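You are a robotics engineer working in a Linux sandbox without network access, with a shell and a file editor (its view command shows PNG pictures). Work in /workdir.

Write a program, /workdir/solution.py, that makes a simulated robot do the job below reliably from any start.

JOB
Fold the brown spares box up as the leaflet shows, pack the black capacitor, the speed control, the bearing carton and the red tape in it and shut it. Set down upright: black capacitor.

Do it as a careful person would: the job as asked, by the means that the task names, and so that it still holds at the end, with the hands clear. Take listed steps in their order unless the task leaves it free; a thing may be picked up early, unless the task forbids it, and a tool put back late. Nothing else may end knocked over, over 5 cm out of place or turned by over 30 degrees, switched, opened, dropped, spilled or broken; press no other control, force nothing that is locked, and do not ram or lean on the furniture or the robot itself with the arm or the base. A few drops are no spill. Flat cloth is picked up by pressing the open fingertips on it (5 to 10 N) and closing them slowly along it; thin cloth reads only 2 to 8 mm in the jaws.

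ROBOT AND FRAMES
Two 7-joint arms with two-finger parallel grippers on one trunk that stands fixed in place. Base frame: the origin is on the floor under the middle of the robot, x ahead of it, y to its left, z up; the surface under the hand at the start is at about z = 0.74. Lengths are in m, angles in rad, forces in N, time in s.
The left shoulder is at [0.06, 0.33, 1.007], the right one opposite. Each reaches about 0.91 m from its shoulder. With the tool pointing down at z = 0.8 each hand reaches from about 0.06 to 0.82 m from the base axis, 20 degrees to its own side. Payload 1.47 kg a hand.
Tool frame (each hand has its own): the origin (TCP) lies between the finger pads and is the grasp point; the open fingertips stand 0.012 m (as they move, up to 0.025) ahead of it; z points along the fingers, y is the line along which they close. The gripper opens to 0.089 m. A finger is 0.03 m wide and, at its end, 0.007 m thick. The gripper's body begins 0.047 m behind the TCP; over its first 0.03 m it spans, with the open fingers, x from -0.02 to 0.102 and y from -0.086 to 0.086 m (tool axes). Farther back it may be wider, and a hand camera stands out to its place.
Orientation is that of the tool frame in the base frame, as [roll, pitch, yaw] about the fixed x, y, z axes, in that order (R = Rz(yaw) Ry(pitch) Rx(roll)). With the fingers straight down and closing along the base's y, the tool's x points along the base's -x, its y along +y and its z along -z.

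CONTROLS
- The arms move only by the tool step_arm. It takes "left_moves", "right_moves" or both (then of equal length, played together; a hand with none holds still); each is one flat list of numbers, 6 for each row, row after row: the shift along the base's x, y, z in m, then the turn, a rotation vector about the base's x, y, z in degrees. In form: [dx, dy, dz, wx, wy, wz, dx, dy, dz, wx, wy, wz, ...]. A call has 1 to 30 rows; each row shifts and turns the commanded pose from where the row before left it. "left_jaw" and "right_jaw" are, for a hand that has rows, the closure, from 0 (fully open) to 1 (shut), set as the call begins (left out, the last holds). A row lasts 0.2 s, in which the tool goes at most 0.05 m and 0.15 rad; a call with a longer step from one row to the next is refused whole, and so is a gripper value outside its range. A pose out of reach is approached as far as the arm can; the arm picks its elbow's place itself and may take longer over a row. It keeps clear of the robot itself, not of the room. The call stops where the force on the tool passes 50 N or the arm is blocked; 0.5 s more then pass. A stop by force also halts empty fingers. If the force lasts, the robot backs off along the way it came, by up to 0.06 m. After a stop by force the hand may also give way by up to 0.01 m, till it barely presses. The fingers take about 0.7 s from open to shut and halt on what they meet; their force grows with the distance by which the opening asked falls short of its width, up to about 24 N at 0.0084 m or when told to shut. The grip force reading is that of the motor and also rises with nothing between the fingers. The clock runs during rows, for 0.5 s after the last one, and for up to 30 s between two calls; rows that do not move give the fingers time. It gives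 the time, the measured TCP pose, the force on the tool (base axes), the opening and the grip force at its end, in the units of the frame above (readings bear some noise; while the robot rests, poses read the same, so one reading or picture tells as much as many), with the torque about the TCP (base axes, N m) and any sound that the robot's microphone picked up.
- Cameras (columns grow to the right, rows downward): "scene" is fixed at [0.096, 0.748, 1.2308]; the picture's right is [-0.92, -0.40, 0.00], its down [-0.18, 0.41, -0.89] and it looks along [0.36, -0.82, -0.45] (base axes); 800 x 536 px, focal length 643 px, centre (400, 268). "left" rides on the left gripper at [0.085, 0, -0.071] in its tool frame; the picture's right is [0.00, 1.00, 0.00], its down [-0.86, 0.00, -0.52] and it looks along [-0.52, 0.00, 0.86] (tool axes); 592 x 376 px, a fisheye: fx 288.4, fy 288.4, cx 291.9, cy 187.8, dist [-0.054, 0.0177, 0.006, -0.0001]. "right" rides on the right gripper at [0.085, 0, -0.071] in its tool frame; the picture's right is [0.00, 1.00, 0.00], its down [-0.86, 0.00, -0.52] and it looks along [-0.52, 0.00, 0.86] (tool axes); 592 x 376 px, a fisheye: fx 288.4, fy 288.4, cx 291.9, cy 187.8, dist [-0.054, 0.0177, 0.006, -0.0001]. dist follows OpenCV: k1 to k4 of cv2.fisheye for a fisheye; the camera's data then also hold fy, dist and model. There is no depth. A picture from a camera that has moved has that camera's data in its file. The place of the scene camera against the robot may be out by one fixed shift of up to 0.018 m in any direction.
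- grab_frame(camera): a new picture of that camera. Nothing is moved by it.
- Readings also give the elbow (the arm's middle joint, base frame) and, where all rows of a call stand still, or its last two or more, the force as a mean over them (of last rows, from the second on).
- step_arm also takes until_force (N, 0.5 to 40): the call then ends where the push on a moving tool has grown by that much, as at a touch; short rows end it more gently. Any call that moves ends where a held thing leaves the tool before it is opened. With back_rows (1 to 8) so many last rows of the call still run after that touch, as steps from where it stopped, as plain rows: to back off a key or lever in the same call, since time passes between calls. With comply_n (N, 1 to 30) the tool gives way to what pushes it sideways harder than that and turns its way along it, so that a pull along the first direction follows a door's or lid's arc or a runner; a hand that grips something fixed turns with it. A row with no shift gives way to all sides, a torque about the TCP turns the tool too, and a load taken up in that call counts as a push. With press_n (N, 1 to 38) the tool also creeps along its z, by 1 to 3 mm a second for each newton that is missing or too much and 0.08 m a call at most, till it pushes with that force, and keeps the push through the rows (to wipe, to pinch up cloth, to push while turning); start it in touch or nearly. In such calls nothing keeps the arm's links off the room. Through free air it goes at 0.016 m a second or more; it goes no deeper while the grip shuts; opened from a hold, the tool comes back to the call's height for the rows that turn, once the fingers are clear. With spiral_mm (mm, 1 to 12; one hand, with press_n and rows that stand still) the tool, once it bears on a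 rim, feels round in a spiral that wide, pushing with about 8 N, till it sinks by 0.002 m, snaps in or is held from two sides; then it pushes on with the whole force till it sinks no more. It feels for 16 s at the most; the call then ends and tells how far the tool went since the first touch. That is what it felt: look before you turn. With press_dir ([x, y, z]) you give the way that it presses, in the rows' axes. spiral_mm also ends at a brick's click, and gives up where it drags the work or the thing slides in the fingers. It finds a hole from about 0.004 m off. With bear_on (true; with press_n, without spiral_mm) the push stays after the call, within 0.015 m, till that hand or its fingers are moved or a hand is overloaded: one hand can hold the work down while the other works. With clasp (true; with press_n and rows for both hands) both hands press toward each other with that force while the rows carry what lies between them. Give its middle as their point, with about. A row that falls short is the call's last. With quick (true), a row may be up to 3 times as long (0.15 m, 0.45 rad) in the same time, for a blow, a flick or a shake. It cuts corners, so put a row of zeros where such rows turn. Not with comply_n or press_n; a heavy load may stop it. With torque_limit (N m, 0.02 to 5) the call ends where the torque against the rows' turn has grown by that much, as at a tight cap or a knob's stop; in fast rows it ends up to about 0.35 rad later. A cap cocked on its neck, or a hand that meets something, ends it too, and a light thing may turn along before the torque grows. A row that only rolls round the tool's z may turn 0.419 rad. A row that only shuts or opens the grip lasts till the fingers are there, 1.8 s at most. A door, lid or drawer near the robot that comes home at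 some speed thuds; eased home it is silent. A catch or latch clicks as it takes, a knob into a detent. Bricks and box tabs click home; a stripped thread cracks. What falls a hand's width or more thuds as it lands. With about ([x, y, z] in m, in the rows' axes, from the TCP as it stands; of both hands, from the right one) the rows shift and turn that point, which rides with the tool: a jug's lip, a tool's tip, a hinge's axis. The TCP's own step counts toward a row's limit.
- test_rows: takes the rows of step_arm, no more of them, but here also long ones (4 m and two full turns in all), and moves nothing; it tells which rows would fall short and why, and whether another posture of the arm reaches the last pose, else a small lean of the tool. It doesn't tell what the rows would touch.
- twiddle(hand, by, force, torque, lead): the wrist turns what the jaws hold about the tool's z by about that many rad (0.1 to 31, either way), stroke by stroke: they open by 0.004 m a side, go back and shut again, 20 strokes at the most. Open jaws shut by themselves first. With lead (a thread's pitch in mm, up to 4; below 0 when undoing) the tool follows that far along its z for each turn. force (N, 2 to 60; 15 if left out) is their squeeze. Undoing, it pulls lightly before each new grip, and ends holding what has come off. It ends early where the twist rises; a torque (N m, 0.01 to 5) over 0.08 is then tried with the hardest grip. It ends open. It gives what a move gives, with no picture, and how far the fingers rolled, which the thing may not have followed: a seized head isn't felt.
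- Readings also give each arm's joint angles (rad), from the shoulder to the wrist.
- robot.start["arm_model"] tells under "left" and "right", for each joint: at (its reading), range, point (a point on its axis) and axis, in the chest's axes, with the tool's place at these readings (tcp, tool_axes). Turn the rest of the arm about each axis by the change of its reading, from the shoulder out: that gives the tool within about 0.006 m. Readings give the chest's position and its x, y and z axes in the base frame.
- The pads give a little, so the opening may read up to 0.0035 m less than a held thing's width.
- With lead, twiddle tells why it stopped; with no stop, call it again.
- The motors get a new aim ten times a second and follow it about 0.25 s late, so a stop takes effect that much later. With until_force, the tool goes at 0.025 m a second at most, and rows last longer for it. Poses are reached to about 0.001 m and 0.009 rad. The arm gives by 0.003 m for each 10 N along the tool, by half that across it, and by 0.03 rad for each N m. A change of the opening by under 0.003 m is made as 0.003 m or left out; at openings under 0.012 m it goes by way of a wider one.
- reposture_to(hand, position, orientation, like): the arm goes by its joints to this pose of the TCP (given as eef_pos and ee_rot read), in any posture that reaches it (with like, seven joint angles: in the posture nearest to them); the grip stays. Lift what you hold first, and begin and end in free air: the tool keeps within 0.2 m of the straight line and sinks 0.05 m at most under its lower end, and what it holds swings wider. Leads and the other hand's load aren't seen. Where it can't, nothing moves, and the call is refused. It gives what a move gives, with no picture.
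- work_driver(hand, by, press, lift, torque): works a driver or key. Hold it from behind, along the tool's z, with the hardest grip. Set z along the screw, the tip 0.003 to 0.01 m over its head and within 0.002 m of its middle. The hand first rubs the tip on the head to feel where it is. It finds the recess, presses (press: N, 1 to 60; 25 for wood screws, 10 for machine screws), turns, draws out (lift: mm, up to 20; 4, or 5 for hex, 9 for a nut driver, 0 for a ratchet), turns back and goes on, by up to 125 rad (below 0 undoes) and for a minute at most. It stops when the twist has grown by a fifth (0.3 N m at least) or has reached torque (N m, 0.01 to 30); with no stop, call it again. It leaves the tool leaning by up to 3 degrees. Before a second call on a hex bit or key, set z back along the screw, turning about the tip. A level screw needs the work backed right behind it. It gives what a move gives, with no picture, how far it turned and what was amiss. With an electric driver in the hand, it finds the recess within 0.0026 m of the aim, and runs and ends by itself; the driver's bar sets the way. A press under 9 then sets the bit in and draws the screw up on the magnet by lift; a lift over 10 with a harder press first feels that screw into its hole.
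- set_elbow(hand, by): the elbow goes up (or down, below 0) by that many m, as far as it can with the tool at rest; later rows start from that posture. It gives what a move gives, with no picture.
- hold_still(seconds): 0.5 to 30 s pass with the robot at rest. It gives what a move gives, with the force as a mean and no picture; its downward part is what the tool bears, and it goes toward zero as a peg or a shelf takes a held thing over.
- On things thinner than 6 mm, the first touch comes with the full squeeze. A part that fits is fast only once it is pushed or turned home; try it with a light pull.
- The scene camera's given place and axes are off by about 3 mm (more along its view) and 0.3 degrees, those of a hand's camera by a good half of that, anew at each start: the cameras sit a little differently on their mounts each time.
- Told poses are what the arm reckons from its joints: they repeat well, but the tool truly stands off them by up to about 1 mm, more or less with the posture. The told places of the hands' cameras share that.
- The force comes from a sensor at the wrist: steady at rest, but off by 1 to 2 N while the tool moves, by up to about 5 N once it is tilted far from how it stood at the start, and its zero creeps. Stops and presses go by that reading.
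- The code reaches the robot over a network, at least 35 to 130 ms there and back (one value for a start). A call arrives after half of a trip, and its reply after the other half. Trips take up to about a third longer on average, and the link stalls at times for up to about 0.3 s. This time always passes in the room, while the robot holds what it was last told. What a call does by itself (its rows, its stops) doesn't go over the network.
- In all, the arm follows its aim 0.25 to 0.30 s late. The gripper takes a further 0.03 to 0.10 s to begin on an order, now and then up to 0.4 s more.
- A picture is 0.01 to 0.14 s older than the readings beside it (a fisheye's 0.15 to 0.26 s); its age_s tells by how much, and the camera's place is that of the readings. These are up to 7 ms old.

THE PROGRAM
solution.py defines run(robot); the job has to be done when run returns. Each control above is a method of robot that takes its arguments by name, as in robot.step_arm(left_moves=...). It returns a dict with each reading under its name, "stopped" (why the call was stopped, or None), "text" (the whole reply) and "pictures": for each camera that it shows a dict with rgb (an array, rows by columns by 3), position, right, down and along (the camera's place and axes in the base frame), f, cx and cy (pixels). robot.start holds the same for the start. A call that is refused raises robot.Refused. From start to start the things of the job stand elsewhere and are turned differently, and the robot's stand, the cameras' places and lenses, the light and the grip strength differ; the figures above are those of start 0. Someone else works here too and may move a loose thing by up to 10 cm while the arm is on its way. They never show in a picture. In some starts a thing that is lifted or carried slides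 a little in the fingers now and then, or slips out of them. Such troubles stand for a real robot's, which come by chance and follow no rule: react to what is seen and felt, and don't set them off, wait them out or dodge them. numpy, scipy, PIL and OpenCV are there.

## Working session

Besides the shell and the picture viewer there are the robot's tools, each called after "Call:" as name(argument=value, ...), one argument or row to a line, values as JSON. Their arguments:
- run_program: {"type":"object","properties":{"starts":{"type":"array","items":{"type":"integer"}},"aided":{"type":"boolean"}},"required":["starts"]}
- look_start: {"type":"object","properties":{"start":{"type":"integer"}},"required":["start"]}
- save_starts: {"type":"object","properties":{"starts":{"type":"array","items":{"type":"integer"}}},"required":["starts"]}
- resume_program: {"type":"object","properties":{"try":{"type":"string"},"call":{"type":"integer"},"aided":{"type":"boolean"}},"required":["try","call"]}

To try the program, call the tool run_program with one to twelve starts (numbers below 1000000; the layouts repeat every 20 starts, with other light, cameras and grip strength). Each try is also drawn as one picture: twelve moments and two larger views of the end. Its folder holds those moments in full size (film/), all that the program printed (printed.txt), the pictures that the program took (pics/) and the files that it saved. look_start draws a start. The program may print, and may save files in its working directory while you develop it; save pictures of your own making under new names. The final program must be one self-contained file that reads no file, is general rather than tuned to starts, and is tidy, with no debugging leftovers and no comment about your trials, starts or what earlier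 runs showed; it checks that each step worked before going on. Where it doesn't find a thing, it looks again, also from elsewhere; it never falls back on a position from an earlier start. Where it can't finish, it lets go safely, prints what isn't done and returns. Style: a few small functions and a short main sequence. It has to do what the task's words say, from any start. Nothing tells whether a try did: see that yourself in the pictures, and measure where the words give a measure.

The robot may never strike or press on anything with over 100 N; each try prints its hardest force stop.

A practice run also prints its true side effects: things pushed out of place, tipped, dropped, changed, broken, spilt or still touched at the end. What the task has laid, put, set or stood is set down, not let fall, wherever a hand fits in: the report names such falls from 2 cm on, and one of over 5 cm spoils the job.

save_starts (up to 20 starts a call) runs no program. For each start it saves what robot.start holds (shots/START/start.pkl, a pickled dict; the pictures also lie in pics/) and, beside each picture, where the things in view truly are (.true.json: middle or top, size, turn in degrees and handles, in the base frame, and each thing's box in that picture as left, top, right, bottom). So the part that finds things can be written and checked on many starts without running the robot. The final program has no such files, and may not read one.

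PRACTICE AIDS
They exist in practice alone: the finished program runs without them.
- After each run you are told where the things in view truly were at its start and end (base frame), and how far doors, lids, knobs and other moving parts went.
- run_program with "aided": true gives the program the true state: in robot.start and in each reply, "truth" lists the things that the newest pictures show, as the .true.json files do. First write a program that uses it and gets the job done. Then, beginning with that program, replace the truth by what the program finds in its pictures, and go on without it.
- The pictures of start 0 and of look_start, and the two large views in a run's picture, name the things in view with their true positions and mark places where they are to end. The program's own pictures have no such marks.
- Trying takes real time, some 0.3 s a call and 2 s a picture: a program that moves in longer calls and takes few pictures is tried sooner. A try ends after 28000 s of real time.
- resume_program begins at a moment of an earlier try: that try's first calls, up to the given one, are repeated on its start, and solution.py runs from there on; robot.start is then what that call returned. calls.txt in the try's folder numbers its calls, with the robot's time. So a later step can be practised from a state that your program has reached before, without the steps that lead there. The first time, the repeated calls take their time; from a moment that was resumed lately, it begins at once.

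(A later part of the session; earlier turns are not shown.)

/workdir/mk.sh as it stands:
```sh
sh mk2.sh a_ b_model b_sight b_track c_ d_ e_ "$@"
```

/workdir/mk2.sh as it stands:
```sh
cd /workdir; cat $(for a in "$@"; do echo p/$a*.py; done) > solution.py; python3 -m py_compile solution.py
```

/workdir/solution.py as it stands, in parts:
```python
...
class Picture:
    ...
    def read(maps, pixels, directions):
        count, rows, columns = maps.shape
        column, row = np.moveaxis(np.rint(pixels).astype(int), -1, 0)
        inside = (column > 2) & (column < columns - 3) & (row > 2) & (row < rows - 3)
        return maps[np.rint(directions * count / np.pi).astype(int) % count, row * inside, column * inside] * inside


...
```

```bash
cd /workdir && cat p/b_sight.py p/b_track.py
```

```text
# ---------------------------------------------------------------- fitting outlines to pictures

def sharpness(shades, angle):
    """By how much the shades change faster right across a line at this angle than farther around it."""
    along, across = (np.mgrid[-4:5, -4:5].T @ polar(angle + turn) for turn in (0, 90))
    line = np.maximum(1 - np.abs(across), 0) * np.exp(-along ** 2 / 14)
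    slopes = cv2.filter2D(cv2.filter2D(shades, -1, line), -1, across[3:6, 3:6])
    sharp, soft = (np.sqrt(np.einsum("ijk->ij", cv2.GaussianBlur(slopes, None, width) ** 2)) for width in (0.6, 2.4))
    return sharp - soft


class Picture:
    """A camera's picture. The mount is the camera's shift and turn from where it is said to be."""

    def __init__(self, data, mount, gap):
        self.data, self.mount, self.rgb, self.in_hand = data, mount, data["rgb"].astype(np.float32), "dist" in data
        self.focus, self.centre = np.array([data["f"], data.get("fy", data["f"])]), np.array([data["cx"], data["cy"]]) - 0.5
        self.offsets = np.dstack(np.indices(self.rgb.shape[:2])[::-1]) - self.centre
        aside, below = np.abs(self.offsets[..., 0]), self.offsets[..., 1]
        fingers = below > np.interp(np.abs(aside - 1.3 * gap), [22, 42, 70, 130, 200], [15, 50, 90, 120, 140])
        self.clear = (~fingers & (np.hypot(aside, below) < 300)) | (not self.in_hand)

    @cached_property
    def edges(self):
        """How clearly, from 0 to 1, a sharp edge runs through each pixel in each of eight directions."""
        shades = np.dstack([np.log(self.rgb + 20), np.float32(0.2) * self.colours["blue"]])
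        edges = np.array([sharpness(shades, 22.5 * k) for k in range(8)])
        return np.maximum(edges, 0) ** 2 / (edges ** 2 + (7 * np.median(np.abs(edges[:, self.clear]))) ** 2)

    @cached_property
    def near_edges(self):
        return self.spread(3)

    def spread(self, pixels):
        return np.array([cv2.dilate(edges, np.ones((pixels | 1, pixels | 1))) for edges in self.edges])

    @cached_property
    def colours(self):
        """A mask for each colour. The table's wood tells the tint and the brightness of the light."""
        red, green, blue = np.log(cv2.blur(self.rgb, (3, 3)) + 8).transpose(2, 0, 1)
        warmth, rosiness, light = red - blue, red + blue - 2 * green, np.maximum(red, blue)
        wood = self.clear & (warmth > 0.36) & (warmth < 0.8) & (rosiness < 0.2)
        warmth, rosiness, light = (part - np.median(part[wood]) for part in (warmth, rosiness, light))
        grey = (np.abs(warmth + 0.43) < 0.14) & (rosiness < 0.25)
        glare = ((rosiness > 0.09) & (light > 0.15)) | (red > 5.5)
        masks = {"brown": (np.abs(warmth) < 0.24) & (rosiness < 0.25), "red": rosiness > 0.4, "blue": (warmth < -0.55) & (light < -0.2),
                 "orange": (warmth > 0.27 - 0.6 * glare) & (rosiness < 0.4) & (light > -0.9),
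                 "white": grey & (light > -0.4), "black": (grey & (light < 0)) | (light < -1.5)}
        return {colour: binary_closing(binary_opening(mask), iterations=3) & self.clear for colour, mask in masks.items()}

    @property
    def camera(self):
        axes = np.c_[self.data["right"], self.data["down"], self.data["along"]]
        return (np.multiply(self.data["position"], 1e3) + axes @ self.mount[:3],
                axes @ cv2.Rodrigues(np.radians(self.mount[3:]))[0])

    def bend(self, angle):
        if self.in_hand:
            return angle * np.polyval([*self.data["dist"][::-1], 1], angle * angle)
        return np.tan(np.minimum(angle, 1.5))

    def project(self, points):
        eye, axes = self.camera
        local = (points - eye) @ axes
        radius = np.hypot(local[..., :1], local[..., 1:2]) + 1e-9
        return self.centre + self.focus * local[..., :2] * self.bend(np.arctan2(radius, local[..., 2:])) / radius

    def trace(self, points, tangents, weights):
        """The pixels of points on an outline, its direction there, and their weights if they are in view."""
        pixels = self.project(points)
        runs = self.project(points + tangents) - pixels
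        return pixels, np.arctan2(runs[..., 1], runs[..., 0]), weights * self.read(self.clear[None], pixels, 0)

    @staticmethod
    def read(maps, pixels, directions):
        count, rows, columns = maps.shape
        column, row = np.moveaxis(np.rint(pixels).astype(int), -1, 0)
        inside = (column > 2) & (column < columns - 3) & (row > 2) & (row < rows - 3)
        return maps[np.rint(directions * count / np.pi).astype(int) % count, row * inside, column * inside] * inside


class Fit:
    """Fits a shape to pictures.

    The shape turns its values (x, y, heading, ...) and a camera's place into points along its
    edges, their tangents and their weights, which are zero where they are hidden.
    """

    def __init__(self, shape, pictures):
        self.shape, self.pictures = shape, pictures

    def traces(self, values):
        return [picture.trace(*self.shape(values, picture.camera[0])) for picture in self.pictures]

    def tally(self, values):
        """How much of the outline is seen, and how much should be. Lines that fall together count once."""
        total = np.zeros(2)
        for picture, trace in zip(self.pictures, self.traces(values)):
            pixels, directions, weights = (part[trace[2] > 0] for part in trace)
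            one, other = KDTree(pixels).query_pairs(6, output_type="ndarray").T
            apart = (pixels[one] - pixels[other]) @ (1, 1j) / np.exp(1j * directions[one])
            together = (np.abs(apart.imag) < 3) * (np.abs(np.sin(directions[one] - directions[other])) < 0.5) * (1 - np.abs(apart) / 6)
            crowd = weights + sum(np.bincount(a, together * weights[b], len(weights)) for a, b in ((one, other), (other, one)))
            weights = weights / np.maximum(crowd, 1)
            total += picture.read(picture.near_edges, pixels, directions) @ weights, weights.sum()
        return total

    def score(self, values):
        return self.tally(values) @ (1, -0.5)

    def share(self, values):
        seen, due = self.tally(values)
        return seen / (due + 5)

    def overlap(self, values, colour):
        """How well, from 0 to 1, the shape's silhouette agrees with the patch of this colour that lies there."""
        both, either = 0, 100
        for picture, (pixels, _, weights) in zip(self.pictures, self.traces(values)):
            if weights.any():
                hull = cv2.convexHull(np.int32(pixels + 0.5))
                inside = cv2.fillConvexPoly(np.zeros(picture.clear.shape, np.uint8), hull, 1)
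                patch = picture.colours[colour] & cv2.dilate(inside, np.ones((33, 33)))
                unseen = max(cv2.contourArea(hull) - (inside & picture.clear).sum(), 0)
                both, either = both + (patch & inside).sum(), either + (patch | inside & picture.clear).sum() + unseen / 2
        return both / either

    def slide(self, values, span, turns, step, colour=None):
        """The best of the shape's places within a span and at some turns, by its edges and its colour, if given."""
        shifts = np.mgrid[-span:span + 1:step, -span:span + 1:step, :1].reshape(3, -1).T
        pivot, scores = np.r_[values[:2], 0], np.zeros((len(turns), len(shifts)))
        for picture in self.pictures:
            maps, outline = picture.spread(step - 1), self.shape(values, picture.camera[0])
            points, tangents, weights = (part[outline[2] > 0][::1 + len(part) // 250] for part in outline)
            for k, turn in enumerate(turns):
                moved = (points - pivot) @ rot(Z, -turn) + pivot + shifts[:, None]
                pixels, directions, counts = picture.trace(moved, tangents @ rot(Z, -turn), weights)
                within = 0.85 * pixels + 0.15 * pixels.mean(1, keepdims=True)
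                tinted = picture.read(picture.colours[colour][None], within, 0) - 0.5 if colour else 0
                scores[k] += ((picture.read(maps, pixels, directions) - 0.4 + tinted) * counts).sum(1)
        k, shift = np.unravel_index(scores.argmax(), scores.shape)
        return np.r_[values[:3] + shifts[shift] + turns[k] * Z, values[3:]]

    def scan(self, values, index, choices):
        return max((np.r_[values[:index], choice, values[index + 1:]] for choice in choices), key=self.score)

    def refine(self, values, spreads):
        """Draw the outline onto the nearest edges. The spreads say how far each value may be out."""
        steps = np.diag(spreads)[spreads > 0]
        moved = np.zeros(len(steps))
        for span in (5, 4, 3, 2.5, 2.5):
            nudged = [self.traces(values + (moved + nudge) @ steps) for nudge in 0.01 * np.eye(len(steps))]
            slopes, misses = [np.eye(len(steps))], [-moved]
            for k, (pixels, directions, weights) in enumerate(self.traces(values + moved @ steps)):
                normals, offsets = np.c_[-np.sin(directions), np.cos(directions)], np.linspace(-span, span, 21)
                probes = pixels[:, None] + offsets[:, None] * normals[:, None]
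                found = Picture.read(self.pictures[k].edges, probes, directions[:, None])
                power = (found / (1.001 - found) * np.exp(-(offsets / span) ** 2)) ** 2 + 1e-9
                miss = (((np.rint(probes) - pixels[:, None]) * normals[:, None]).sum(2) * power).sum(1) / power.sum(1)
                trust = 0.5 * np.sqrt(weights / (1 + (2 * miss / span) ** 2)) * found.max(1) ** 2
                slope = np.array([((other[k][0] - pixels) * normals).sum(1) / 0.01 for other in nudged]).T
                slopes.append(slope * trust[:, None])
                misses.append(miss * trust)
            moved += np.linalg.lstsq(np.vstack(slopes), np.hstack(misses), rcond=None)[0]
        return values + moved @ steps


class MountFit(Fit):
    """Also fits how the three cameras sit on their mounts, as six more values for each."""

    def __init__(self, shape, pictures, mounts):
        super().__init__(shape, pictures)
        self.mounts = mounts

    def traces(self, values):
        self.mounts.flat = values[-18:]
        return super().traces(values[:-18])


def along_outline(corners, spacing):
    """Points along a closed outline and the tangents there."""
    points, tangents = [], []
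    for start, end in zip(corners, np.roll(corners, -1, axis=0)):
        count = int(np.linalg.norm(end - start) / spacing + 0.5)
        points += [start + (end - start) * (k + 0.5) / count for k in range(count)]
        tangents += [unit(end - start)] * count
    return np.array(points), np.array(tangents)


class BoxShape:
    """The box's edges. Its values are x, y, heading and the angle of each panel."""

    def __init__(self):
        outlines = [np.c_[outline, np.zeros(len(outline))] for *_, outline in PANELS.values()]
        self.bounds = np.array([(outline.min(0), outline.max(0)) for outline in outlines])
        parts = [along_outline(outline, 7) for outline in outlines]
        self.points, self.tangents = (np.vstack(column) for column in zip(*parts))
        self.owners = np.hstack([[k] * len(part[0]) for k, part in enumerate(parts)])
        normals = np.cross(self.tangents, Z)
        self.normals = normals * np.sign(np.vecdot(normals, self.points - self.bounds.mean(1)[self.owners]))[:, None]
        self.creases = np.full(len(self.points), -1)
        for k, (parent, pivot, outward, _) in enumerate(PANELS.values()):
            within = ((self.points > self.bounds[k, 0] - 0.1) & (self.points < self.bounds[k, 1] + 0.1)).all(1)
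            self.creases[within & (np.abs((self.points[:, :2] - pivot) @ outward) < 0.1) & bool(parent)] = k

    def __call__(self, values, eye):
        frame = Frame(*values[:3], mirrored=polar(values[2])[1] > 0)
        poses = {None: (frame.at(CARD / 2 * Z), frame.axes)}
        for (name, (parent, pivot, outward, _)), angle in zip(PANELS.items(), values[3:]):
            (origin, axes), pivot = poses[parent], np.r_[pivot, 0]
            turn = cv2.Rodrigues(np.radians(angle) * np.array([outward[1], -outward[0], 0]))[0]
            poses[name] = origin + axes @ (pivot - turn @ pivot), axes @ turn
        origins, axes = (np.array(column)[1:] for column in zip(*poses.values()))
        eyes = (eye - origins)[:, None] @ axes
        sights = eyes[self.owners, 0] - self.points
        rim_seen = np.where(self.creases < 0, np.tanh(np.vecdot(sights, self.normals) / 40), -1)
        outermost = self.points - np.outer(np.tanh(sights[:, 2] / 40) * rim_seen, CARD / 2 * Z)
        points = origins[self.owners] + (axes[self.owners] @ outermost[..., None])[..., 0]
        tangents = (axes[self.owners] @ self.tangents[..., None])[..., 0]
        local = (points - origins[:, None]) @ axes
        behind = local[..., 2] * np.sign(eyes[..., 2]) < -1.5
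        crossing = (local + (eyes - local) * local[..., 2:] / (local[..., 2:] - eyes[..., 2:] + 1e-9))[..., :2]
        hidden = (behind & ((crossing > self.bounds[:, :1, :2]) & (crossing < self.bounds[:, 1:, :2])).all(2)).any(0)
        weights = np.r_[np.clip(values[3:] / 60 - 0.3, 0, 0.4), 1][self.creases] * ~hidden
        return points, tangents, weights * np.linalg.norm(np.cross(tangents, unit(points - eye)), axis=1)


class BlockShape:
    """The edges of a block or a drum. Its values are x, y, heading and how high it stands over the table."""

    def __init__(self, size, drum=False):
        corners = np.array([polar(angle) for angle in range(0, 360, 10)] if drum else [(1, 1), (-1, 1), (-1, -1), (1, -1)])
        corners = np.c_[corners * size[:2] / 2, np.zeros(len(corners))]
        rim, runs = along_outline(corners, 5)
        posts = [(corner + z * Z, Z, corner * X, corner * Y) for corner in corners for z in np.arange(3, size[2], 5) if not drum]
        top = [(point + size[2] * Z, run, Z, Z) for point, run in zip(rim, runs)]
        foot = [(point, run, np.cross(run, Z), -Z) for point, run in zip(rim, runs)]
        self.parts = np.swapaxes(top + foot + posts, 0, 1)

    def __call__(self, values, eye):
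        points, tangents, *faces = self.parts @ rot(Z, -values[2])
        points = points + (*values[:2], TABLE + values[3])
        sights = unit(eye - points)
        return points, tangents, (np.vecdot(faces, sights) > 0).any(0) * np.linalg.norm(np.cross(tangents, sights), axis=1)


# ---------------------------------------------------------------- finding things

def snap(arms, *cameras):
    arms.wait(0.5)
    gaps = {"left": arms.left.opening, "right": arms.right.opening, "scene": 0}
    return [Picture(arms.robot.grab_frame(camera=name)["pictures"][name], arms.mounts[list(gaps).index(name)], gaps[name])
            for name in cameras]


def look(arms, x, y, roll=0):
    """Pictures of a place from both hands, and from the scene camera if the hands are not rolled."""
    arms.withdraw([arms.left, arms.right], x, y, roll)
    return snap(arms, "left", "right", *["scene"] * (roll == 0))


def colour_share(pictures, points, colour):
    """In what share of the pictures that show them the points have this colour."""
    votes, views = np.sum([[picture.read(mask[None], picture.project(points), 0) for mask in (picture.colours[colour], picture.clear)]
                           for picture in pictures], axis=0)
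    return votes / np.maximum(views, 1)


def find_edge(pictures):
    """The x at which the table begins."""
    grid = np.mgrid[190:520, -400:500:5, TABLE:TABLE + 1].T[0]
    rise = np.correlate(colour_share(pictures, grid, "brown").mean(0), np.repeat([-1 / 12, 1 / 12], 12))
    if rise.max() < 0.15:
        raise Trouble("the table's edge is not to be seen")
    return grid[0, rise.argmax() + 12, 0]


def shows_print(pictures, values, size):
    """Whether a block's top has light and dark marks on it."""
    top = Frame(*values[:3]).at(np.mgrid[-0.33:0.33:9j, -0.33:0.33:21j, 1:2].T[0] * (size[1], size[0], values[3] + size[2]))
    shades = [np.log(picture.read(picture.rgb[None, ..., 1], picture.project(top), 0) + 8) for picture in pictures
              if picture.read(picture.clear[None], picture.project(top), 0).all()]
    return bool(shades) and np.median([np.ptp(np.percentile(shade, (40, 92))) for shade in shades]) > 0.35


def find_thing(pictures, box, name, others=()):
    """The thing whose outline fits best round a patch of its colour, or None."""
    colour, sizes = LOOKS[name]
    grid = np.mgrid[box.edge - 80:860:4, -580:540:4, :1].T[0]
    feet, radius = box.ground(grid) * (name != "board"), sum(sizes[0][:2]) // 4
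    grid[..., 2] = TABLE + feet + 0.5 * sizes[0][2]
    coloured = colour_share(pictures, grid, colour) * ((grid[..., 0] > box.edge) | (feet > 0) | (name == "board"))
    near, around = (cv2.GaussianBlur(coloured, None, radius * share) for share in (0.17, 0.45))
    patches, found = near - 1.3 * around, [(1.3, None)]
    for other in others:
        patches[other.distance(grid) < 3] = 0
    for _ in range(3):
        peak = np.unravel_index(patches.argmax(), patches.shape)
        for size in sizes if patches[peak] > 0.1 else ():
            fit = Fit(BlockShape(size, drum=name == "red tape"), pictures)
            values, turns = np.r_[grid[peak][:2], 0, feet[peak]], range(-90, 90, 2 + 100 // radius)
            values = fit.slide(values, radius // 2 + 6, turns, 2 + radius // 40, colour)
            values = fit.refine(values, np.array([3, 3, 4, 4]))
            thing = Thing(name, values, size, shows_print(pictures, values, size))
            likely = 0.2 * (feet[peak] > 0) + 0.06 * thing.standing * (1 + thing.lettered)
            found.append((fit.share(values) + fit.overlap(values, colour) + likely, thing))
        patches[np.linalg.norm(grid - grid[peak], axis=2) < 2 * radius] = 0
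    return max(found, key=lambda candidate: candidate[0])[1]


def still_there(pictures, thing):
    """Whether the patch of the thing's colour lies where the thing was seen, rather than beside that or elsewhere."""
    fit = Fit(BlockShape(thing.size, drum=thing.name == "red tape"), pictures)
    here, *beside = (fit.overlap([*thing.frame.origin[:2] + 12 * shift, thing.frame.yaw, thing.foot], LOOKS[thing.name][0])
                     for shift in (0, U, -U, V, -V))
    return here > max(0.8 * max(beside), 0.3)


def find_spares(pictures, box):
    """The spares that the pictures show, by name. The gaudy ones are sought first, as glare can pass for white."""
    things = {}
    for name in LOOKS:
        if name in SPARES and (thing := find_thing(pictures, box, name, things.values())):
            things[name] = thing
    return things


def look_for_spare(arms, box, name):
    """Go over the table with the right hand till two pictures in a row show the spare; gives all spares seen."""
    things, pictures = find_spares(box.pictures, box), []
    for offset in ((0, 110), (0, 0), (90, 60), (90, 170), (-90, 170), (-90, 60)):
        x, y = things.get(name, box.board).frame.origin[:2] + offset
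        if y > 120:
            y = min(y - 2 * offset[1], 130 - offset[1])
        arms.right.fly(Frame(0.4 * x + 320, max(y, -360), -90).tool([0, 0, 190], -V, ((x - 430) / 10, 0)), gap=0)
        arms.right.straighten(arms.right.aim)
        pictures = pictures[-1:] + snap(arms, "right")
        if len(pictures) == 2 and name in (seen := find_spares(pictures, box)):
            return things | seen
    raise Trouble(f"the {name} is not to be found")


def fit_box(fit, place, angles, loose=(), wide=False):
    """The box's values near a guess. The loose creases may stand at any angle."""
    spreads = np.r_[4, 4, 2, [8 if name in loose else 4 * (angles[name] != 0) for name in PANELS]]
    values = np.r_[place, list(angles.values())]
    if wide:
        values = fit.slide(values, 200, range(-48, 49, 3), 8)
    values = fit.refine(fit.slide(values, 36, range(-12, 13, 2), 4), spreads)
    for name in loose:
        values = fit.scan(values, 3 + list(PANELS).index(name), range(0, 131, 3))
    return fit.refine(values, spreads)


def look_at_box(arms, box, expect):
    """Measure the box anew, from more sides if need be, and tell whether its creases stand as expected."""
    guesses = [box.angles | {name: np.mean(span) for name, span in expect.items()}] + [box.angles] * bool(expect)
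    box.pictures, seen = [], True
    for roll in (0, 60, -60):
        box.pictures += look(arms, *box.place[:2], roll)
        fit = Fit(BoxShape(), box.pictures)
        values = max((fit_box(fit, box.place, angles, expect, wide=not seen) for angles in guesses), key=fit.score)
        if seen := fit.share(values) > 0.62:
            box.place = values[:3]
            box.angles = box.angles | {name: angle for name, angle in zip(PANELS, values[3:]) if name in expect}
            if (good := all(low <= box.angles[name] <= high for name, (low, high) in expect.items())) or roll:
                return good
    raise Trouble("the box is not to be found")


def calibrate(arms, box):
    """Find how the cameras sit on their mounts, from views of the flat blank with the hands rolled both ways."""
    left, right, scene = look(arms, *box.place[:2])
    values = fit_box(Fit(BoxShape(), [left, right]), box.place, box.angles)
    astray = Fit(BoxShape(), [scene]).slide(values, 60, [0], 3) - values
    scene.mount[:3] = -astray[:3] @ scene.camera[1]
    rolled = look(arms, *box.place[:2], 75) + look(arms, *box.place[:2], -75)
    spreads = np.r_[4, 4, 2, np.zeros(len(PANELS)), [1.2, 1.2, 2, 0.15, 0.15, 0.15] * 2, 10, 10, 10, 0.4, 0.4, 0.4]
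    fit = MountFit(BoxShape(), [left, right, scene] + rolled, arms.mounts)
    values = fit.refine(np.r_[values[:3], np.zeros(len(PANELS)), arms.mounts.flat], spreads)
    box.place, arms.mounts.flat = values[:3], values[-18:]


def survey(arms):
    """Find the flat blank, the table's edge and the board."""
    for hand in (arms.left, arms.right):
        hand.straighten(hand.view(500, 110))
    pictures = []
    for x, y in ((500, 110), (560, 250), (470, 250)):
        pictures += look(arms, x, y)[:2]
        fit = Fit(BoxShape(), pictures)
        values = max((fit_box(fit, (500, 230, yaw), dict.fromkeys(PANELS, 0), wide=True) for yaw in (-90, 90)), key=fit.score)
        box = Box(arms, values[:3], find_edge(pictures))
        box.board = find_thing(pictures, box, "board")
        if fit.share(values) > 0.62 and box.board:
            calibrate(arms, box)
            look_at_box(arms, box, {})
            return box
    raise Trouble("the blank or the board is not to be found")
```

```bash
cd /workdir && cat p/c_fold.py; cat p/dev_truth.py
```

```text
# ---------------------------------------------------------------- folding the tray

def push(arms, pose, way, turn=0):
    """Set a left finger on the table beside the blank and push with it."""
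    hand, (point, axes) = arms.left, pose
    arms.withdraw([arms.right], 550, -40)
    hand.reach(lifted(pose, 9))
    hand.feel(lifted(pose, -8), newtons=3)
    point[2] = hand.pose[0][2] + 0.2
    hand.go((point, axes), (point + rot(Z, turn / 2) @ way, rot(Z, turn) @ axes), step=6)
    hand.go((hand.aim[0] - 3 * unit(way) + 6 * Z, hand.aim[1]))


def push_to_edge(arms, box):
    """One push on the blank's far edge, where it both squares the blank and brings it to the table's edge."""
    frame = box.frame
    distance = lambda spot: np.linalg.norm(frame.at([*spot, 0])[:2] - arms.left.shoulder)
    missing, askew = box.wanted_overhang - box.overhang, frame.axes[0, 1]

    def outcome(spot, travel):
        turn = travel * (spot[1] - BALANCE) / (DRAG ** 2 + (spot[1] - BALANCE) ** 2)
        return turn, (missing - travel + turn * (spot[1] - 25 * box.lid_side)) ** 2 + (110 * (askew - turn)) ** 2

    spots = [(-92, -160), (-80, 303)] + [(-143, u) for u in range(-100, 101, 10)] + [(-131.5, u) for u in (195, 220, 245)]
    pushes = [(spot, travel) for spot in spots if distance(spot) < 780 for travel in range(3, 330, 3)]
    if not pushes:
        raise Trouble("the blank is out of reach")
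    (v, u), travel = min(pushes, key=lambda choice: outcome(*choice)[1])
    travel, lean = min(travel, 85), np.clip((distance((v, u)) - 630) / 6, 8, 25)
    turn = -box.lid_side * np.degrees(outcome((v, u), travel)[0])
    push(arms, frame.tool([v - 7, u, 0], box.lid_side * U, (lean, 0), face=6 * V), (travel + 7) * frame.axes[:, 0], turn)


def push_aside(arms, box):
    """Push the blank along the table's edge, away from the left shoulder, but not as far as the board."""
    frame = box.rightward
    left_end, right_end = sorted(np.multiply((-183, 323), box.lid_side))
    room = frame.at([(-90, right_end, 0), (90, right_end, 0)])[:, 1].min() - box.board.corners[:, 1].max() - 15
    travel = min(1.6 * (WRIST_ROOM + 15 - wrist_room(frame)), room)
    v = np.clip(-300 * frame.axes[0, 1], -55, 55)
    push(arms, frame.tool([v, left_end - 9, 0], -V, (0, 8), face=6 * U), -(travel + 9) * Y)


def wrist_room(frame, lean=26):
    """How far the right wrist keeps from the left shoulder while a finger is under the near side."""
    point, axes = frame.tool([156, 22 + lean, 0], -U, (27, lean))
    return np.linalg.norm((point - 270 * axes[:, 2])[:2] - SHOULDERS["left"])


def dodge(frame):
    """How far the right hand has to lean to the right to keep its wrist off the left shoulder."""
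    least = int(np.clip(12 + frame.origin @ (-0.13, 0.25, 0), 0, 24))
    return next((lean for lean in range(least, 26) if wrist_room(frame, lean) > WRIST_ROOM), 26)


def under_near_side(frame, v, z, lean=27):
    return frame.tool([v, 22 + dodge(frame), z], -U, (lean, dodge(frame)), face=-6 * V)


def get_under_near_side(hand, frame):
    hand.reach(under_near_side(frame, 151, 18))
    if hand.feel(under_near_side(frame, 151, -16), newtons=6):
        raise Trouble("no room under the near side")


def crease_far_side(arms, box):
    """Hold the far side flat and swing the rest of the blank up, so that its edge stands off the table."""
    frame, hand = box.rightward, arms.right
    arms.left.hold_down(frame.tool([-122, 15, 6], -V, (-5, -27)), 22)
    get_under_near_side(hand, frame)
    arc = [under_near_side(frame, *(240 * polar(angle) + (-112, -17))) for angle in np.linspace(0, 47, 7)]
    hand.go(*arc, step=15)
    arms.wait(6)
    hand.go(*arc[::-1], under_near_side(frame, 151, -16), step=25)
    hand.fly(under_near_side(frame, 156, 40))


def fold_near_side(arms, box):
    """Fold the side well past upright and keep it there a while, as the card springs back."""
    frame, hand = box.rightward, arms.right
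    hold_floor(arms, arms.left, frame, 2 + dodge(frame))
    get_under_near_side(hand, frame)
    path = [(139, -15), (130, -2), (122, 9), (112, 18), (100, 27), (90, 33, 25), (78, 30, 20), (70, 22, 20), (67, 17, 20)]
    hand.go(*[under_near_side(frame, *point) for point in path], step=6)
    arms.wait(10)
    hand.go(under_near_side(frame, 85, 40, 20), under_near_side(frame, 120, 55, 20), step=15)


def pinch_near_side(hand, frame):
    """Take the near side between the fingers; gives the grip's pose in any frame."""
    grip = lambda frame: frame.tool([96.5, 0, 25], -U, (0, 20))
    hand.reach(grip(frame), gap=40)
    hand.pinch(1, 6, "near side")
    return grip


def move_to_work_place(arms, box):
    """Slide the blank wholly onto the table, clear of the board and within reach of both hands."""
    grip = pinch_near_side(arms.right, box.rightward)
    box.place = np.array(box.work_place)
    arms.right.go(grip(box.rightward), step=12)
    arms.right.jaws(40)


def hold_floor(arms, hand, frame, u=5):
    if hand is arms.right:
        hand.hold_down(frame.tool([50, 25, 9], V, (19, 14)), 22)
    else:
        hand.hold_down(frame.tool([-35, u, 5], -V, (0, -27)), 22)


def fold_far_side(arms, box):
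    frame, hand = box.rightward, arms.left
    behind = lambda v, z: frame.tool([v - 15, 0, z + 2.5], -V, (0, -25))
    hold_floor(arms, arms.right, frame)
    hand.reach(behind(-150, 4))
    path = [(-91.5 - 47 * polar(angle)[0], 47 * polar(angle)[1] - 14) for angle in (23, 35, 50, 70, 90)]
    hand.go(*[behind(*point) for point in path + [(-78, 30), (-70, 22), (-66, 15)]], step=5)
    arms.wait(10)
    hand.go(behind(-85, 40), behind(-115, 55), step=15)


def fold_ear(arms, box, side, end):
    """Sweep an ear inward with the back of one finger, then squeeze it flat against its side."""
    frame, end = box.rightward, end * box.lid_side
    hand, helper = (arms.right, arms.left) if side == end == 1 else (arms.left, arms.right)
    first, last = (10, 10) if hand is arms.right else (-5, -22) if end > 0 else (-22, -22)
    jaws = lambda v, u, z, lean=first, gap=60: frame.tool([side * v, end * u, z], -U, (0, lean), gap)
    hold_floor(arms, helper, frame)
    hand.reach(jaws(162, 137, 16), gap=60)
    hand.go(jaws(136, 138, 16), jaws(114, 132, 16), jaws(97, 115, 19), jaws(91, 92, 24),
            jaws(92, 74, 23, (first + last) / 2), jaws(97, 61, 20, last), step=12, squeezing=True)
    hand.go(jaws(97, 59, 20, last, 8), gap=8, step=0.6, squeezing=True)
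    hand.go(jaws(61, 59, 20, last), gap=76, step=9, squeezing=True)
    hand.go(jaws(61, 64, 68, last), step=15, squeezing=True)


def crease_front(arms, box):
    """Lift the tray by its near side so that a finger fits under the front panels, and swing them up."""
    frame, hand, helper = box.frame, box.front_hand, box.lid_hand
    finger = lambda out, z: frame.tool([55, -81.5 - out, z], -V, (0, -45), face=6 * U)
    arc = [finger(*86 * polar(angle)) for angle in (7.5, 15, 30, 45, 60, 75, 88)]
    grip = pinch_near_side(helper, frame)(frame)
    hand.reach(finger(122, 12))
    helper.go(lifted(grip, 40))
    if hand.feel(arc[0]):
        raise Trouble("the tray has not come up")
    hand.go(arc[1])
    helper.feel(lifted(grip, -10), newtons=8)
    hand.go(*arc[2:], step=8)
    hand.go(*arc[:1:-1], finger(120, 35), step=20)
    helper.jaws(40)


def at_front(box, u, z, lean=0, gap=0, face=0):
    """A pose of the front hand over the box's middle line, its wrist leaning away from the lid."""
    ease = box.ease * max(1 - lean / 25, 0)
    return box.frame.tool([0, u, z + 12 * polar(ease)[1]], -V, (ease, -lean), gap, face * U)


def crease_wall_top(arms, box):
    """Stand the front panels up against the ears and bend the outer ones over, then let all spring back."""
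    hand, finger = box.front_hand, lambda u, z, lean: at_front(box, u, z, lean, face=6)
    hand.reach(finger(-201, 30, 41))
    hand.go(*[finger(*((86 + angle / 10) * polar(180 - angle) + (-81.5, 0)), 45 - angle / 5) for angle in range(20, 91, 14)])
    hand.go(*[finger(*((45 - angle / 9) * polar(90 - angle) + (-81.5, 50)), 27 - angle / 3) for angle in range(15, 76, 15)],
            finger(-48, 42, 0), step=7)
    arms.wait(4)
    hand.go(finger(-52, 66, 10), finger(-75, 78, 30), finger(-130, 72, 45), step=15)


def roll_front(arms, box):
    """Raise the front wall, roll its inner wall over the ears and squeeze the tabs into the slots."""
    frame, hand = box.frame, box.front_hand
    finger = lambda u, z, lean: at_front(box, u, z, lean, 40, 26)
    jaws = lambda u, z, lean=0: at_front(box, u, z, lean)
    box.lid_hand.hold_down(frame.tool([0, 40, 7], -V, (-10, 28)), 20)
    if box.angles["top"] + box.angles["inner"] < 45:
        crease_wall_top(arms, box)
    hand.reach(finger(-135, 66, 45), gap=40)
    hand.go(finger(-85, 72, 42), finger(-55, 72, 36), squeezing=True)
    hand.go(finger(-48, 60, 25), finger(-46, 48, 15), finger(-43, 38, 8), finger(-40, 25, 0), step=5, squeezing=True)
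    hand.go(jaws(-72, 22), gap=24, step=8, squeezing=True)
    hand.go(jaws(-72, 7), step=4, squeezing=True)
    hand.go(jaws(-77, 7), jaws(-82, 7), gap=0, step=2, squeezing=True)
    for _ in range(6):
        if hand.opening > 10.5:
            hand.go(jaws(-83, 10, 5), jaws(-78, 6), jaws(-83, 6, -2), step=2, turn=0.03, squeezing=True)
    wall = frame.of(hand.pose[0])[1] + 2
    hand.go(jaws(wall, 8), gap=30, step=2, squeezing=True)
    hand.fly(jaws(wall, 62))
    hand.jaws(0)
    hand.feel(jaws(wall, 38), newtons=18)


# ---------------------------------------------------------------- folding the lid

def pinch_front(box):
    """Take the front wall between the fingers; gives the grip's pose in any frame."""
    ease = box.ease
    grip = lambda frame: frame.tool([0, -78, 24], -V, (ease, 0), 9)
    box.front_hand.reach(grip(box.frame), gap=40)
    box.front_hand.pinch(6, 13, "front wall")
    return grip


def move_to_middle(arms, box):
    """Slide the tray to where both hands reach its sides, but keep room to the board."""
    grip = pinch_front(box)
    box.place = np.array(box.middle_place)
    box.front_hand.go(grip(box.frame), turn=0.05)
    box.front_hand.jaws(40)


def behind_lid(frame, u, z, lean=45):
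    return frame.tool([0, u, z], -V, (0, lean), face=-6 * U)


def raise_back(arms, box, angle):
    """Tip the tray forward to get a finger under the lid's end, and swing the back wall up by it."""
    frame, hand = box.frame, box.lid_hand
    length = 201 + 40 * max(polar(box.angles["flap"])[0], 0)
    grip = lifted(pinch_front(box)(frame), -3)
    arc = [behind_lid(frame, *((length - 17) * polar(a) + (83, 1))) for a in np.linspace(20, angle, 7)]
    hand.reach(behind_lid(frame, length + 100, 50), over=130)
    box.front_hand.go(*[frame.swung(grip, (0, -82.6, 0), U, pitch) for pitch in (5, 11, 17)])
    hand.go(behind_lid(frame, length + 55, 50), step=15)
    arms.go({box.front_hand: [frame.swung(grip, (0, -82.6, 0), U, 8), grip], hand: arc[:2]})
    hand.go(*arc[2:], step=20)
    arms.wait(3)
    hand.go(*arc[::-1], behind_lid(frame, length + 105, 60), step=25)
    hand.fly(behind_lid(frame, length + 105, 220, 20))
    box.front_hand.go(lifted(grip, 3))
    box.front_hand.jaws(40)


def along_lid(frame, v, u, slant=0):
    """Fingers that lie in the plane of the flat lid and point toward the tray."""
    z, x = -frame.axes[:, :2] @ polar(90 - slant), -frame.axes[:, :2] @ polar(-slant)
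    return frame.at([v, u, CARD / 2]), np.c_[x, np.cross(z, x), z]


def fold_wing(arms, box, side):
    """Turn a wing in, but not so far that it loses its spring: that is what keeps the lid shut."""
    frame, hand = box.frame, box.lid_hand

    def wing(angle, out=0, up=0):
        point, axes = frame.swung(along_lid(frame, side * 116, 247, 6 * (side > 0)), (side * 91.8, 0, CARD / 2), side * V, angle)
        return frame.swung((point + frame.axes @ [side * out, up / 6, up], axes), BACK_CREASE, U, box.angles["back"])

    bent = box.angles["near wing" if side > 0 else "far wing"]
    pinch_front(box)
    hand.fly(wing(bent, 42, 100), wing(bent, 42), gap=60)
    hand.go(wing(bent), step=15)
    hand.pinch(1, 6, "wing")
    hand.go(*map(wing, np.linspace(bent, 76, 4)), step=15)
    hand.go(wing(55, 4), wing(40, 10, 45), wing(20, -30, 95), gap=60, step=25, squeezing=True)
    box.front_hand.jaws(40)


def fold_flap(arms, box):
    """Turn the flap in while laying the lid back on the table, then press it flat on the lid."""
    frame, hand, back = box.frame, box.lid_hand, box.angles["back"]
    flap = lambda u, angle, back: frame.swung(
        frame.swung(along_lid(frame, 0, u), (0, 282.6, CARD / 2), U, angle), BACK_CREASE, U, back)
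    pad = lambda u, z: frame.tool([0, 282.6 + u, z], -V, gap=54, face=27 * U)
    bent = box.angles["flap"]
    pinch_front(box)
    hand.fly(lifted(flap(345, bent, back), 50), flap(345, bent, back), gap=60)
    hand.go(flap(300, bent, back), step=20)
    hand.pinch(1, 6, "flap")
    hand.go(*[flap(300, bent + (95 - bent) * share, back * (1 - share)) for share in np.linspace(0.2, 1, 5)], step=15)
    hand.go(pad(0, 19), gap=54, step=14, squeezing=True)
    hand.go(pad(-8, 24), pad(-16, 24), pad(-25, 17), pad(-29, 8), pad(-30, 2), step=7, squeezing=True)
    arms.wait(3)
    hand.go(pad(-22, 30), pad(-5, 55), pad(10, 90), step=15, squeezing=True)
    box.front_hand.jaws(40)


# ---------------------------------------------------------------- shutting

def crease_lid(arms, box):
    """Swing the lid half shut and let it back, after which it stands up by itself."""
    frame, hand = box.frame, box.lid_hand
    box.front_hand.hold_down(frame.tool([0, -84, 52], -U, (0, -15)), 15)
    arc = [behind_lid(frame, *(184 * polar(angle) + (83, 1))) for angle in (4.3, 18, 30, 45, 60, 75, 90)]
    arc += [behind_lid(frame, *on_lid(90, angle, 136, -1.5), 30) for angle in (15, 30, 40, 50)]
    hand.reach(behind_lid(frame, 298, 14), over=140)
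    hand.go(*arc, step=20)
    arms.wait(8)
    hand.go(*arc[:2:-1], step=25)
    hand.fly(behind_lid(frame, 230, 240, 20))


def tuck_wings(arms, box):
    """Press both wings in from the sides and lower the lid by them till they are between the walls."""
    frame, back, lid = box.frame, box.angles["back"], box.angles["lid"]
    hands = {arms.right: 1, arms.left: -1}

    def beside(side, z):
        return frame.tool([side * 165, 130 * side * box.lid_side, z], side * V, (8, 0))

    def clasp(*points, step):
        arms.go({hand: [frame.tool([side * (v + 15), *spot], side * V, (side * spread, lean)) for v, spot, spread, lean in points]
                 for hand, side in hands.items()}, step=step)

    start = on_lid(back, lid, 90, 6)
    for hand, side in hands.items():
        point, axes = beside(side, 200)
        hand.fly((hand.aim[0], axes), (point, axes), gap=0)
    clasp((140, start, -4, -15), step=40)
    clasp(*[(91 + 40 * polar(angle)[0], on_lid(back, lid, 90, 40 * polar(angle)[1] - 18), 2, -15) for angle in (35, 50, 70, 88)],
          (87, on_lid(back, lid, 90, 22), 8, -15), step=6)
    lowered = []
    for total in np.linspace(back + lid, 160, 9):
        upright = np.interp(total, [back + lid, 125], [back, 89])
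        lowered.append((87, on_lid(upright, total - upright, 90, 22), 8, np.interp(total, [80, 160], [-15, -5])))
    clasp(*lowered, step=10)
    clasp((112, lowered[-1][1], 4, -5), step=6)
    arms.go({hand: [beside(side, 80)] for hand, side in hands.items()}, step=40)


def press_lid_shut(arms, box):
    """One finger guides the flap in behind the front wall while the other presses the lid home."""
    frame, hand = box.frame, box.lid_hand
    guide = lambda u: frame.tool([0, u - 14, 57], -U, (0, -22))
    top = lambda lid: frame.tool([0, *on_lid(90, lid, 108, -3.5)], -V, (0, 20))
    box.front_hand.reach(guide(-110), over=150)
    box.front_hand.go(guide(-68))
    hand.reach(top(box.angles["lid"] - 8), over=170)
    if hand.feel(top(70), top(80), newtons=14):
        raise Trouble("the flap catches")
    box.front_hand.go(guide(-120), step=25)
    hand.feel(top(96), newtons=9)
    arms.wait(10)
    hand.go(top(80))

import pickle
np.set_printoptions(suppress=True, precision=1, linewidth=200)
LOG, TRUE = [], {}
def true_place(T):
    T = {n[17:]: t for n, t in T.items() if n.startswith("brown spares box")}
    pts = [((0, 0), T[""]["centre"])]
    for n, q in (("left side", (-96.5, 0)), ("right side", (96.5, 0)), ("front wall", (0, -81.3)), ("back wall", (0, 81.6))):
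        if n in T: pts.append((q, T[n]["pivot"]))
    a = np.array([complex(*p[0]) for p in pts]); c = np.array([complex(*p[1][:2]) for p in pts]) * 1e3
    w = ((c - c.mean()) * np.conj(a - a.mean())).sum() + 3000 * np.exp(1j * np.radians(T[""]["yaw"]))
    w /= abs(w)
    o = c.mean() - w * a.mean()
    return np.array([o.real, o.imag, wrap(np.degrees(np.angle(w)) + 90)])
def true_angles(T, lid_side):
    N = dict(zip(("right", "left"), ("near", "far")[::lid_side]))
    M = {"front wall": "front", "wall top": "top", "inner wall": "inner", "back wall": "back", "lid": "lid", "lid flap": "flap"}
    for a, b in N.items():
        M.update({a + " side": b, a + " front ear": b + " front ear", a + " back ear": b + " back ear", a + " lid wing": b + " wing"})
    return {M[n[17:]]: t["now"] for n, t in T.items() if n[17:] in M}
# end of helpers
def caller():
    import sys
    f = sys._getframe(1); names = []
    while f and f.f_code.co_name not in ("perform", "run"):
        names.append(f.f_code.co_name); f = f.f_back
    return f.f_locals["step"].__name__ + ("" if "look_at_box" in names else ":" + names[1]) if f.f_code.co_name == "perform" else names[-2:][0]
def snap(arms, *cameras):
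    arms.wait(0.5)
    gaps = {"left": arms.left.opening, "right": arms.right.opening, "scene": 0}
    pics, out, T = [], [], {}
    for c in cameras:
        r = arms.robot.grab_frame(camera=c)
        out.append(Picture(r["pictures"][c], arms.mounts[list(gaps).index(c)], gaps[c]))
        p = dict(r["pictures"][c]); p["rgb"] = cv2.imencode(".png", p["rgb"])[1]; p["cam"] = c
        pics.append(p)
        T.update({t["name"]: t for t in r.get("truth") or []})
    TRUE.update(T); LOG.append(1)
    pickle.dump(dict(tag=caller(), pics=pics, truth=T, open=[arms.left.opening, arms.right.opening], mounts=arms.mounts.copy(), t=arms.reply["clock"], state=STATE and dict(STATE)), open("look%03d.pkl" % len(LOG), "wb"))
    print("%.0f look %d" % (arms.reply["clock"], len(LOG) - 1), file=TRACE)
    return out
STATE = {}
LOOKS_TXT = open("looks.txt", "w")
_look_at_box = look_at_box
def look_at_box(arms, box, expect):
    STATE.update(place=box.place, angles=dict(box.angles), expect=expect, edge=box.edge, board=[*box.board.frame.origin[:2], box.board.frame.yaw, 0])
    good = _look_at_box(arms, box, expect)
    STATE.update(place=box.place, angles=dict(box.angles))
    aided = "brown spares box" in TRUE
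    ta = true_angles(TRUE, box.lid_side)
    v = np.r_[box.place, list(box.angles.values())]
    print("%d %s %d,%d,%d" % (arms.reply["clock"], caller()[-7:], *box.place.round()), *["e%.0f,%.0f,%.1f" % tuple(box.place - true_place(TRUE))] if aided else [],
          "s" + "".join("%d" % min(Fit(BoxShape(), [p]).share(v) * 10 + .5, 9) for p in box.pictures),
          *["%s%.0f%s" % ("".join(w[0] for w in k.split()) if " " in k else k[:2], box.angles[k], "/%.0f" % ta[k] if k in ta else "") for k in expect], *["BAD"] * (not good), file=LOOKS_TXT, flush=True)
    if not good: print("%d BAD" % arms.reply["clock"], caller(), [round(box.angles[k]) for k in expect])
    return good
_calibrate = calibrate
def calibrate(arms, box):
    _calibrate(arms, box)
    print("edge", box.edge, "M", *arms.mounts[:, :3], file=LOOKS_TXT)
SHORT = {"left side": "LS", "right side": "RS", "left front ear": "LFE", "right front ear": "RFE", "left back ear": "LBE", "right back ear": "RBE",
         "front wall": "FW", "wall top": "WT", "inner wall": "IW", "back wall": "BW", "lid": "LID", "left lid wing": "LW", "right lid wing": "RW", "lid flap": "FL"}
SEEN = {}
def tsum(r):
    out = []
    for t in r.get("truth") or []:
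        n = t["name"]; TRUE[n] = t
        if n in SPARES:
            k, v = n.split()[1][:4], np.array([*np.array(t["centre"]) * 1e3 - TABLE * Z, t["yaw"], t.get("tilt") or 0])
        elif n == "brown spares box": k, v = "box", np.array([*np.array(t["centre"]) * 1e3 - TABLE * Z, t["yaw"], t.get("tilt") or 0])
        elif n[17:] in SHORT: k, v = SHORT[n[17:]], np.array([t["now"]])
        else: continue
        if k not in SEEN or np.abs(SEEN[k] - v).max() > 1.2:
            SEEN[k] = v; out.append(k + ",".join("%.0f" % x for x in v))
    return " ".join(sorted(out))
_play = Arms.play
TRACE = open("trace.txt", "w")
def play(self, rows, options):
    import sys
    _play(self, rows, options)
    f, names = sys._getframe(1), []
    while f and f.f_code.co_name not in ("perform", "run"):
        names.append("%s:%d" % (f.f_code.co_name, f.f_lineno)); f = f.f_back
    extra = [l[:200] for l in self.reply["text"].split("\n") if not l.startswith(("clock", "left_", "right_", "chest", "left joints", "right joints", "hardest", "stops so"))]
    print("%.0f" % self.reply["clock"], names[-1], *["%s %s F%s g%.1f e%d J%s" % (h.name[0], h.pose[0] - TABLE * Z, h.force, h.opening, h.reading("elbow")[1] * 1e3, h.reading("joint angles")) for h in rows[0]], *["(%s F%s)" % (h.name[0], h.force.round().astype(int)) for h in (self.left, self.right) if h not in rows[0] and np.abs(h.force).max() > 3], *extra, tsum(self.reply), file=TRACE, flush=True)
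Arms.play = play

_run = run
def run(robot):
    import traceback
    try: _run(robot)
    except Exception as e: print("FAIL", repr(e)[:200], *["%s:%d" % (f.name, f.lineno) for f in traceback.extract_tb(e.__traceback__)][3:])
```

```bash
cd /workdir && sh mk.sh dev_truth && python3 -c "import ast;ast.parse(open('solution.py').read())" && wc -l solution.py && df -h . | tail -1 && du -sh runs
```

```text
1406 solution.py
/dev/vda        252G  3.2G   78G   4% /
1.8G	runs
```

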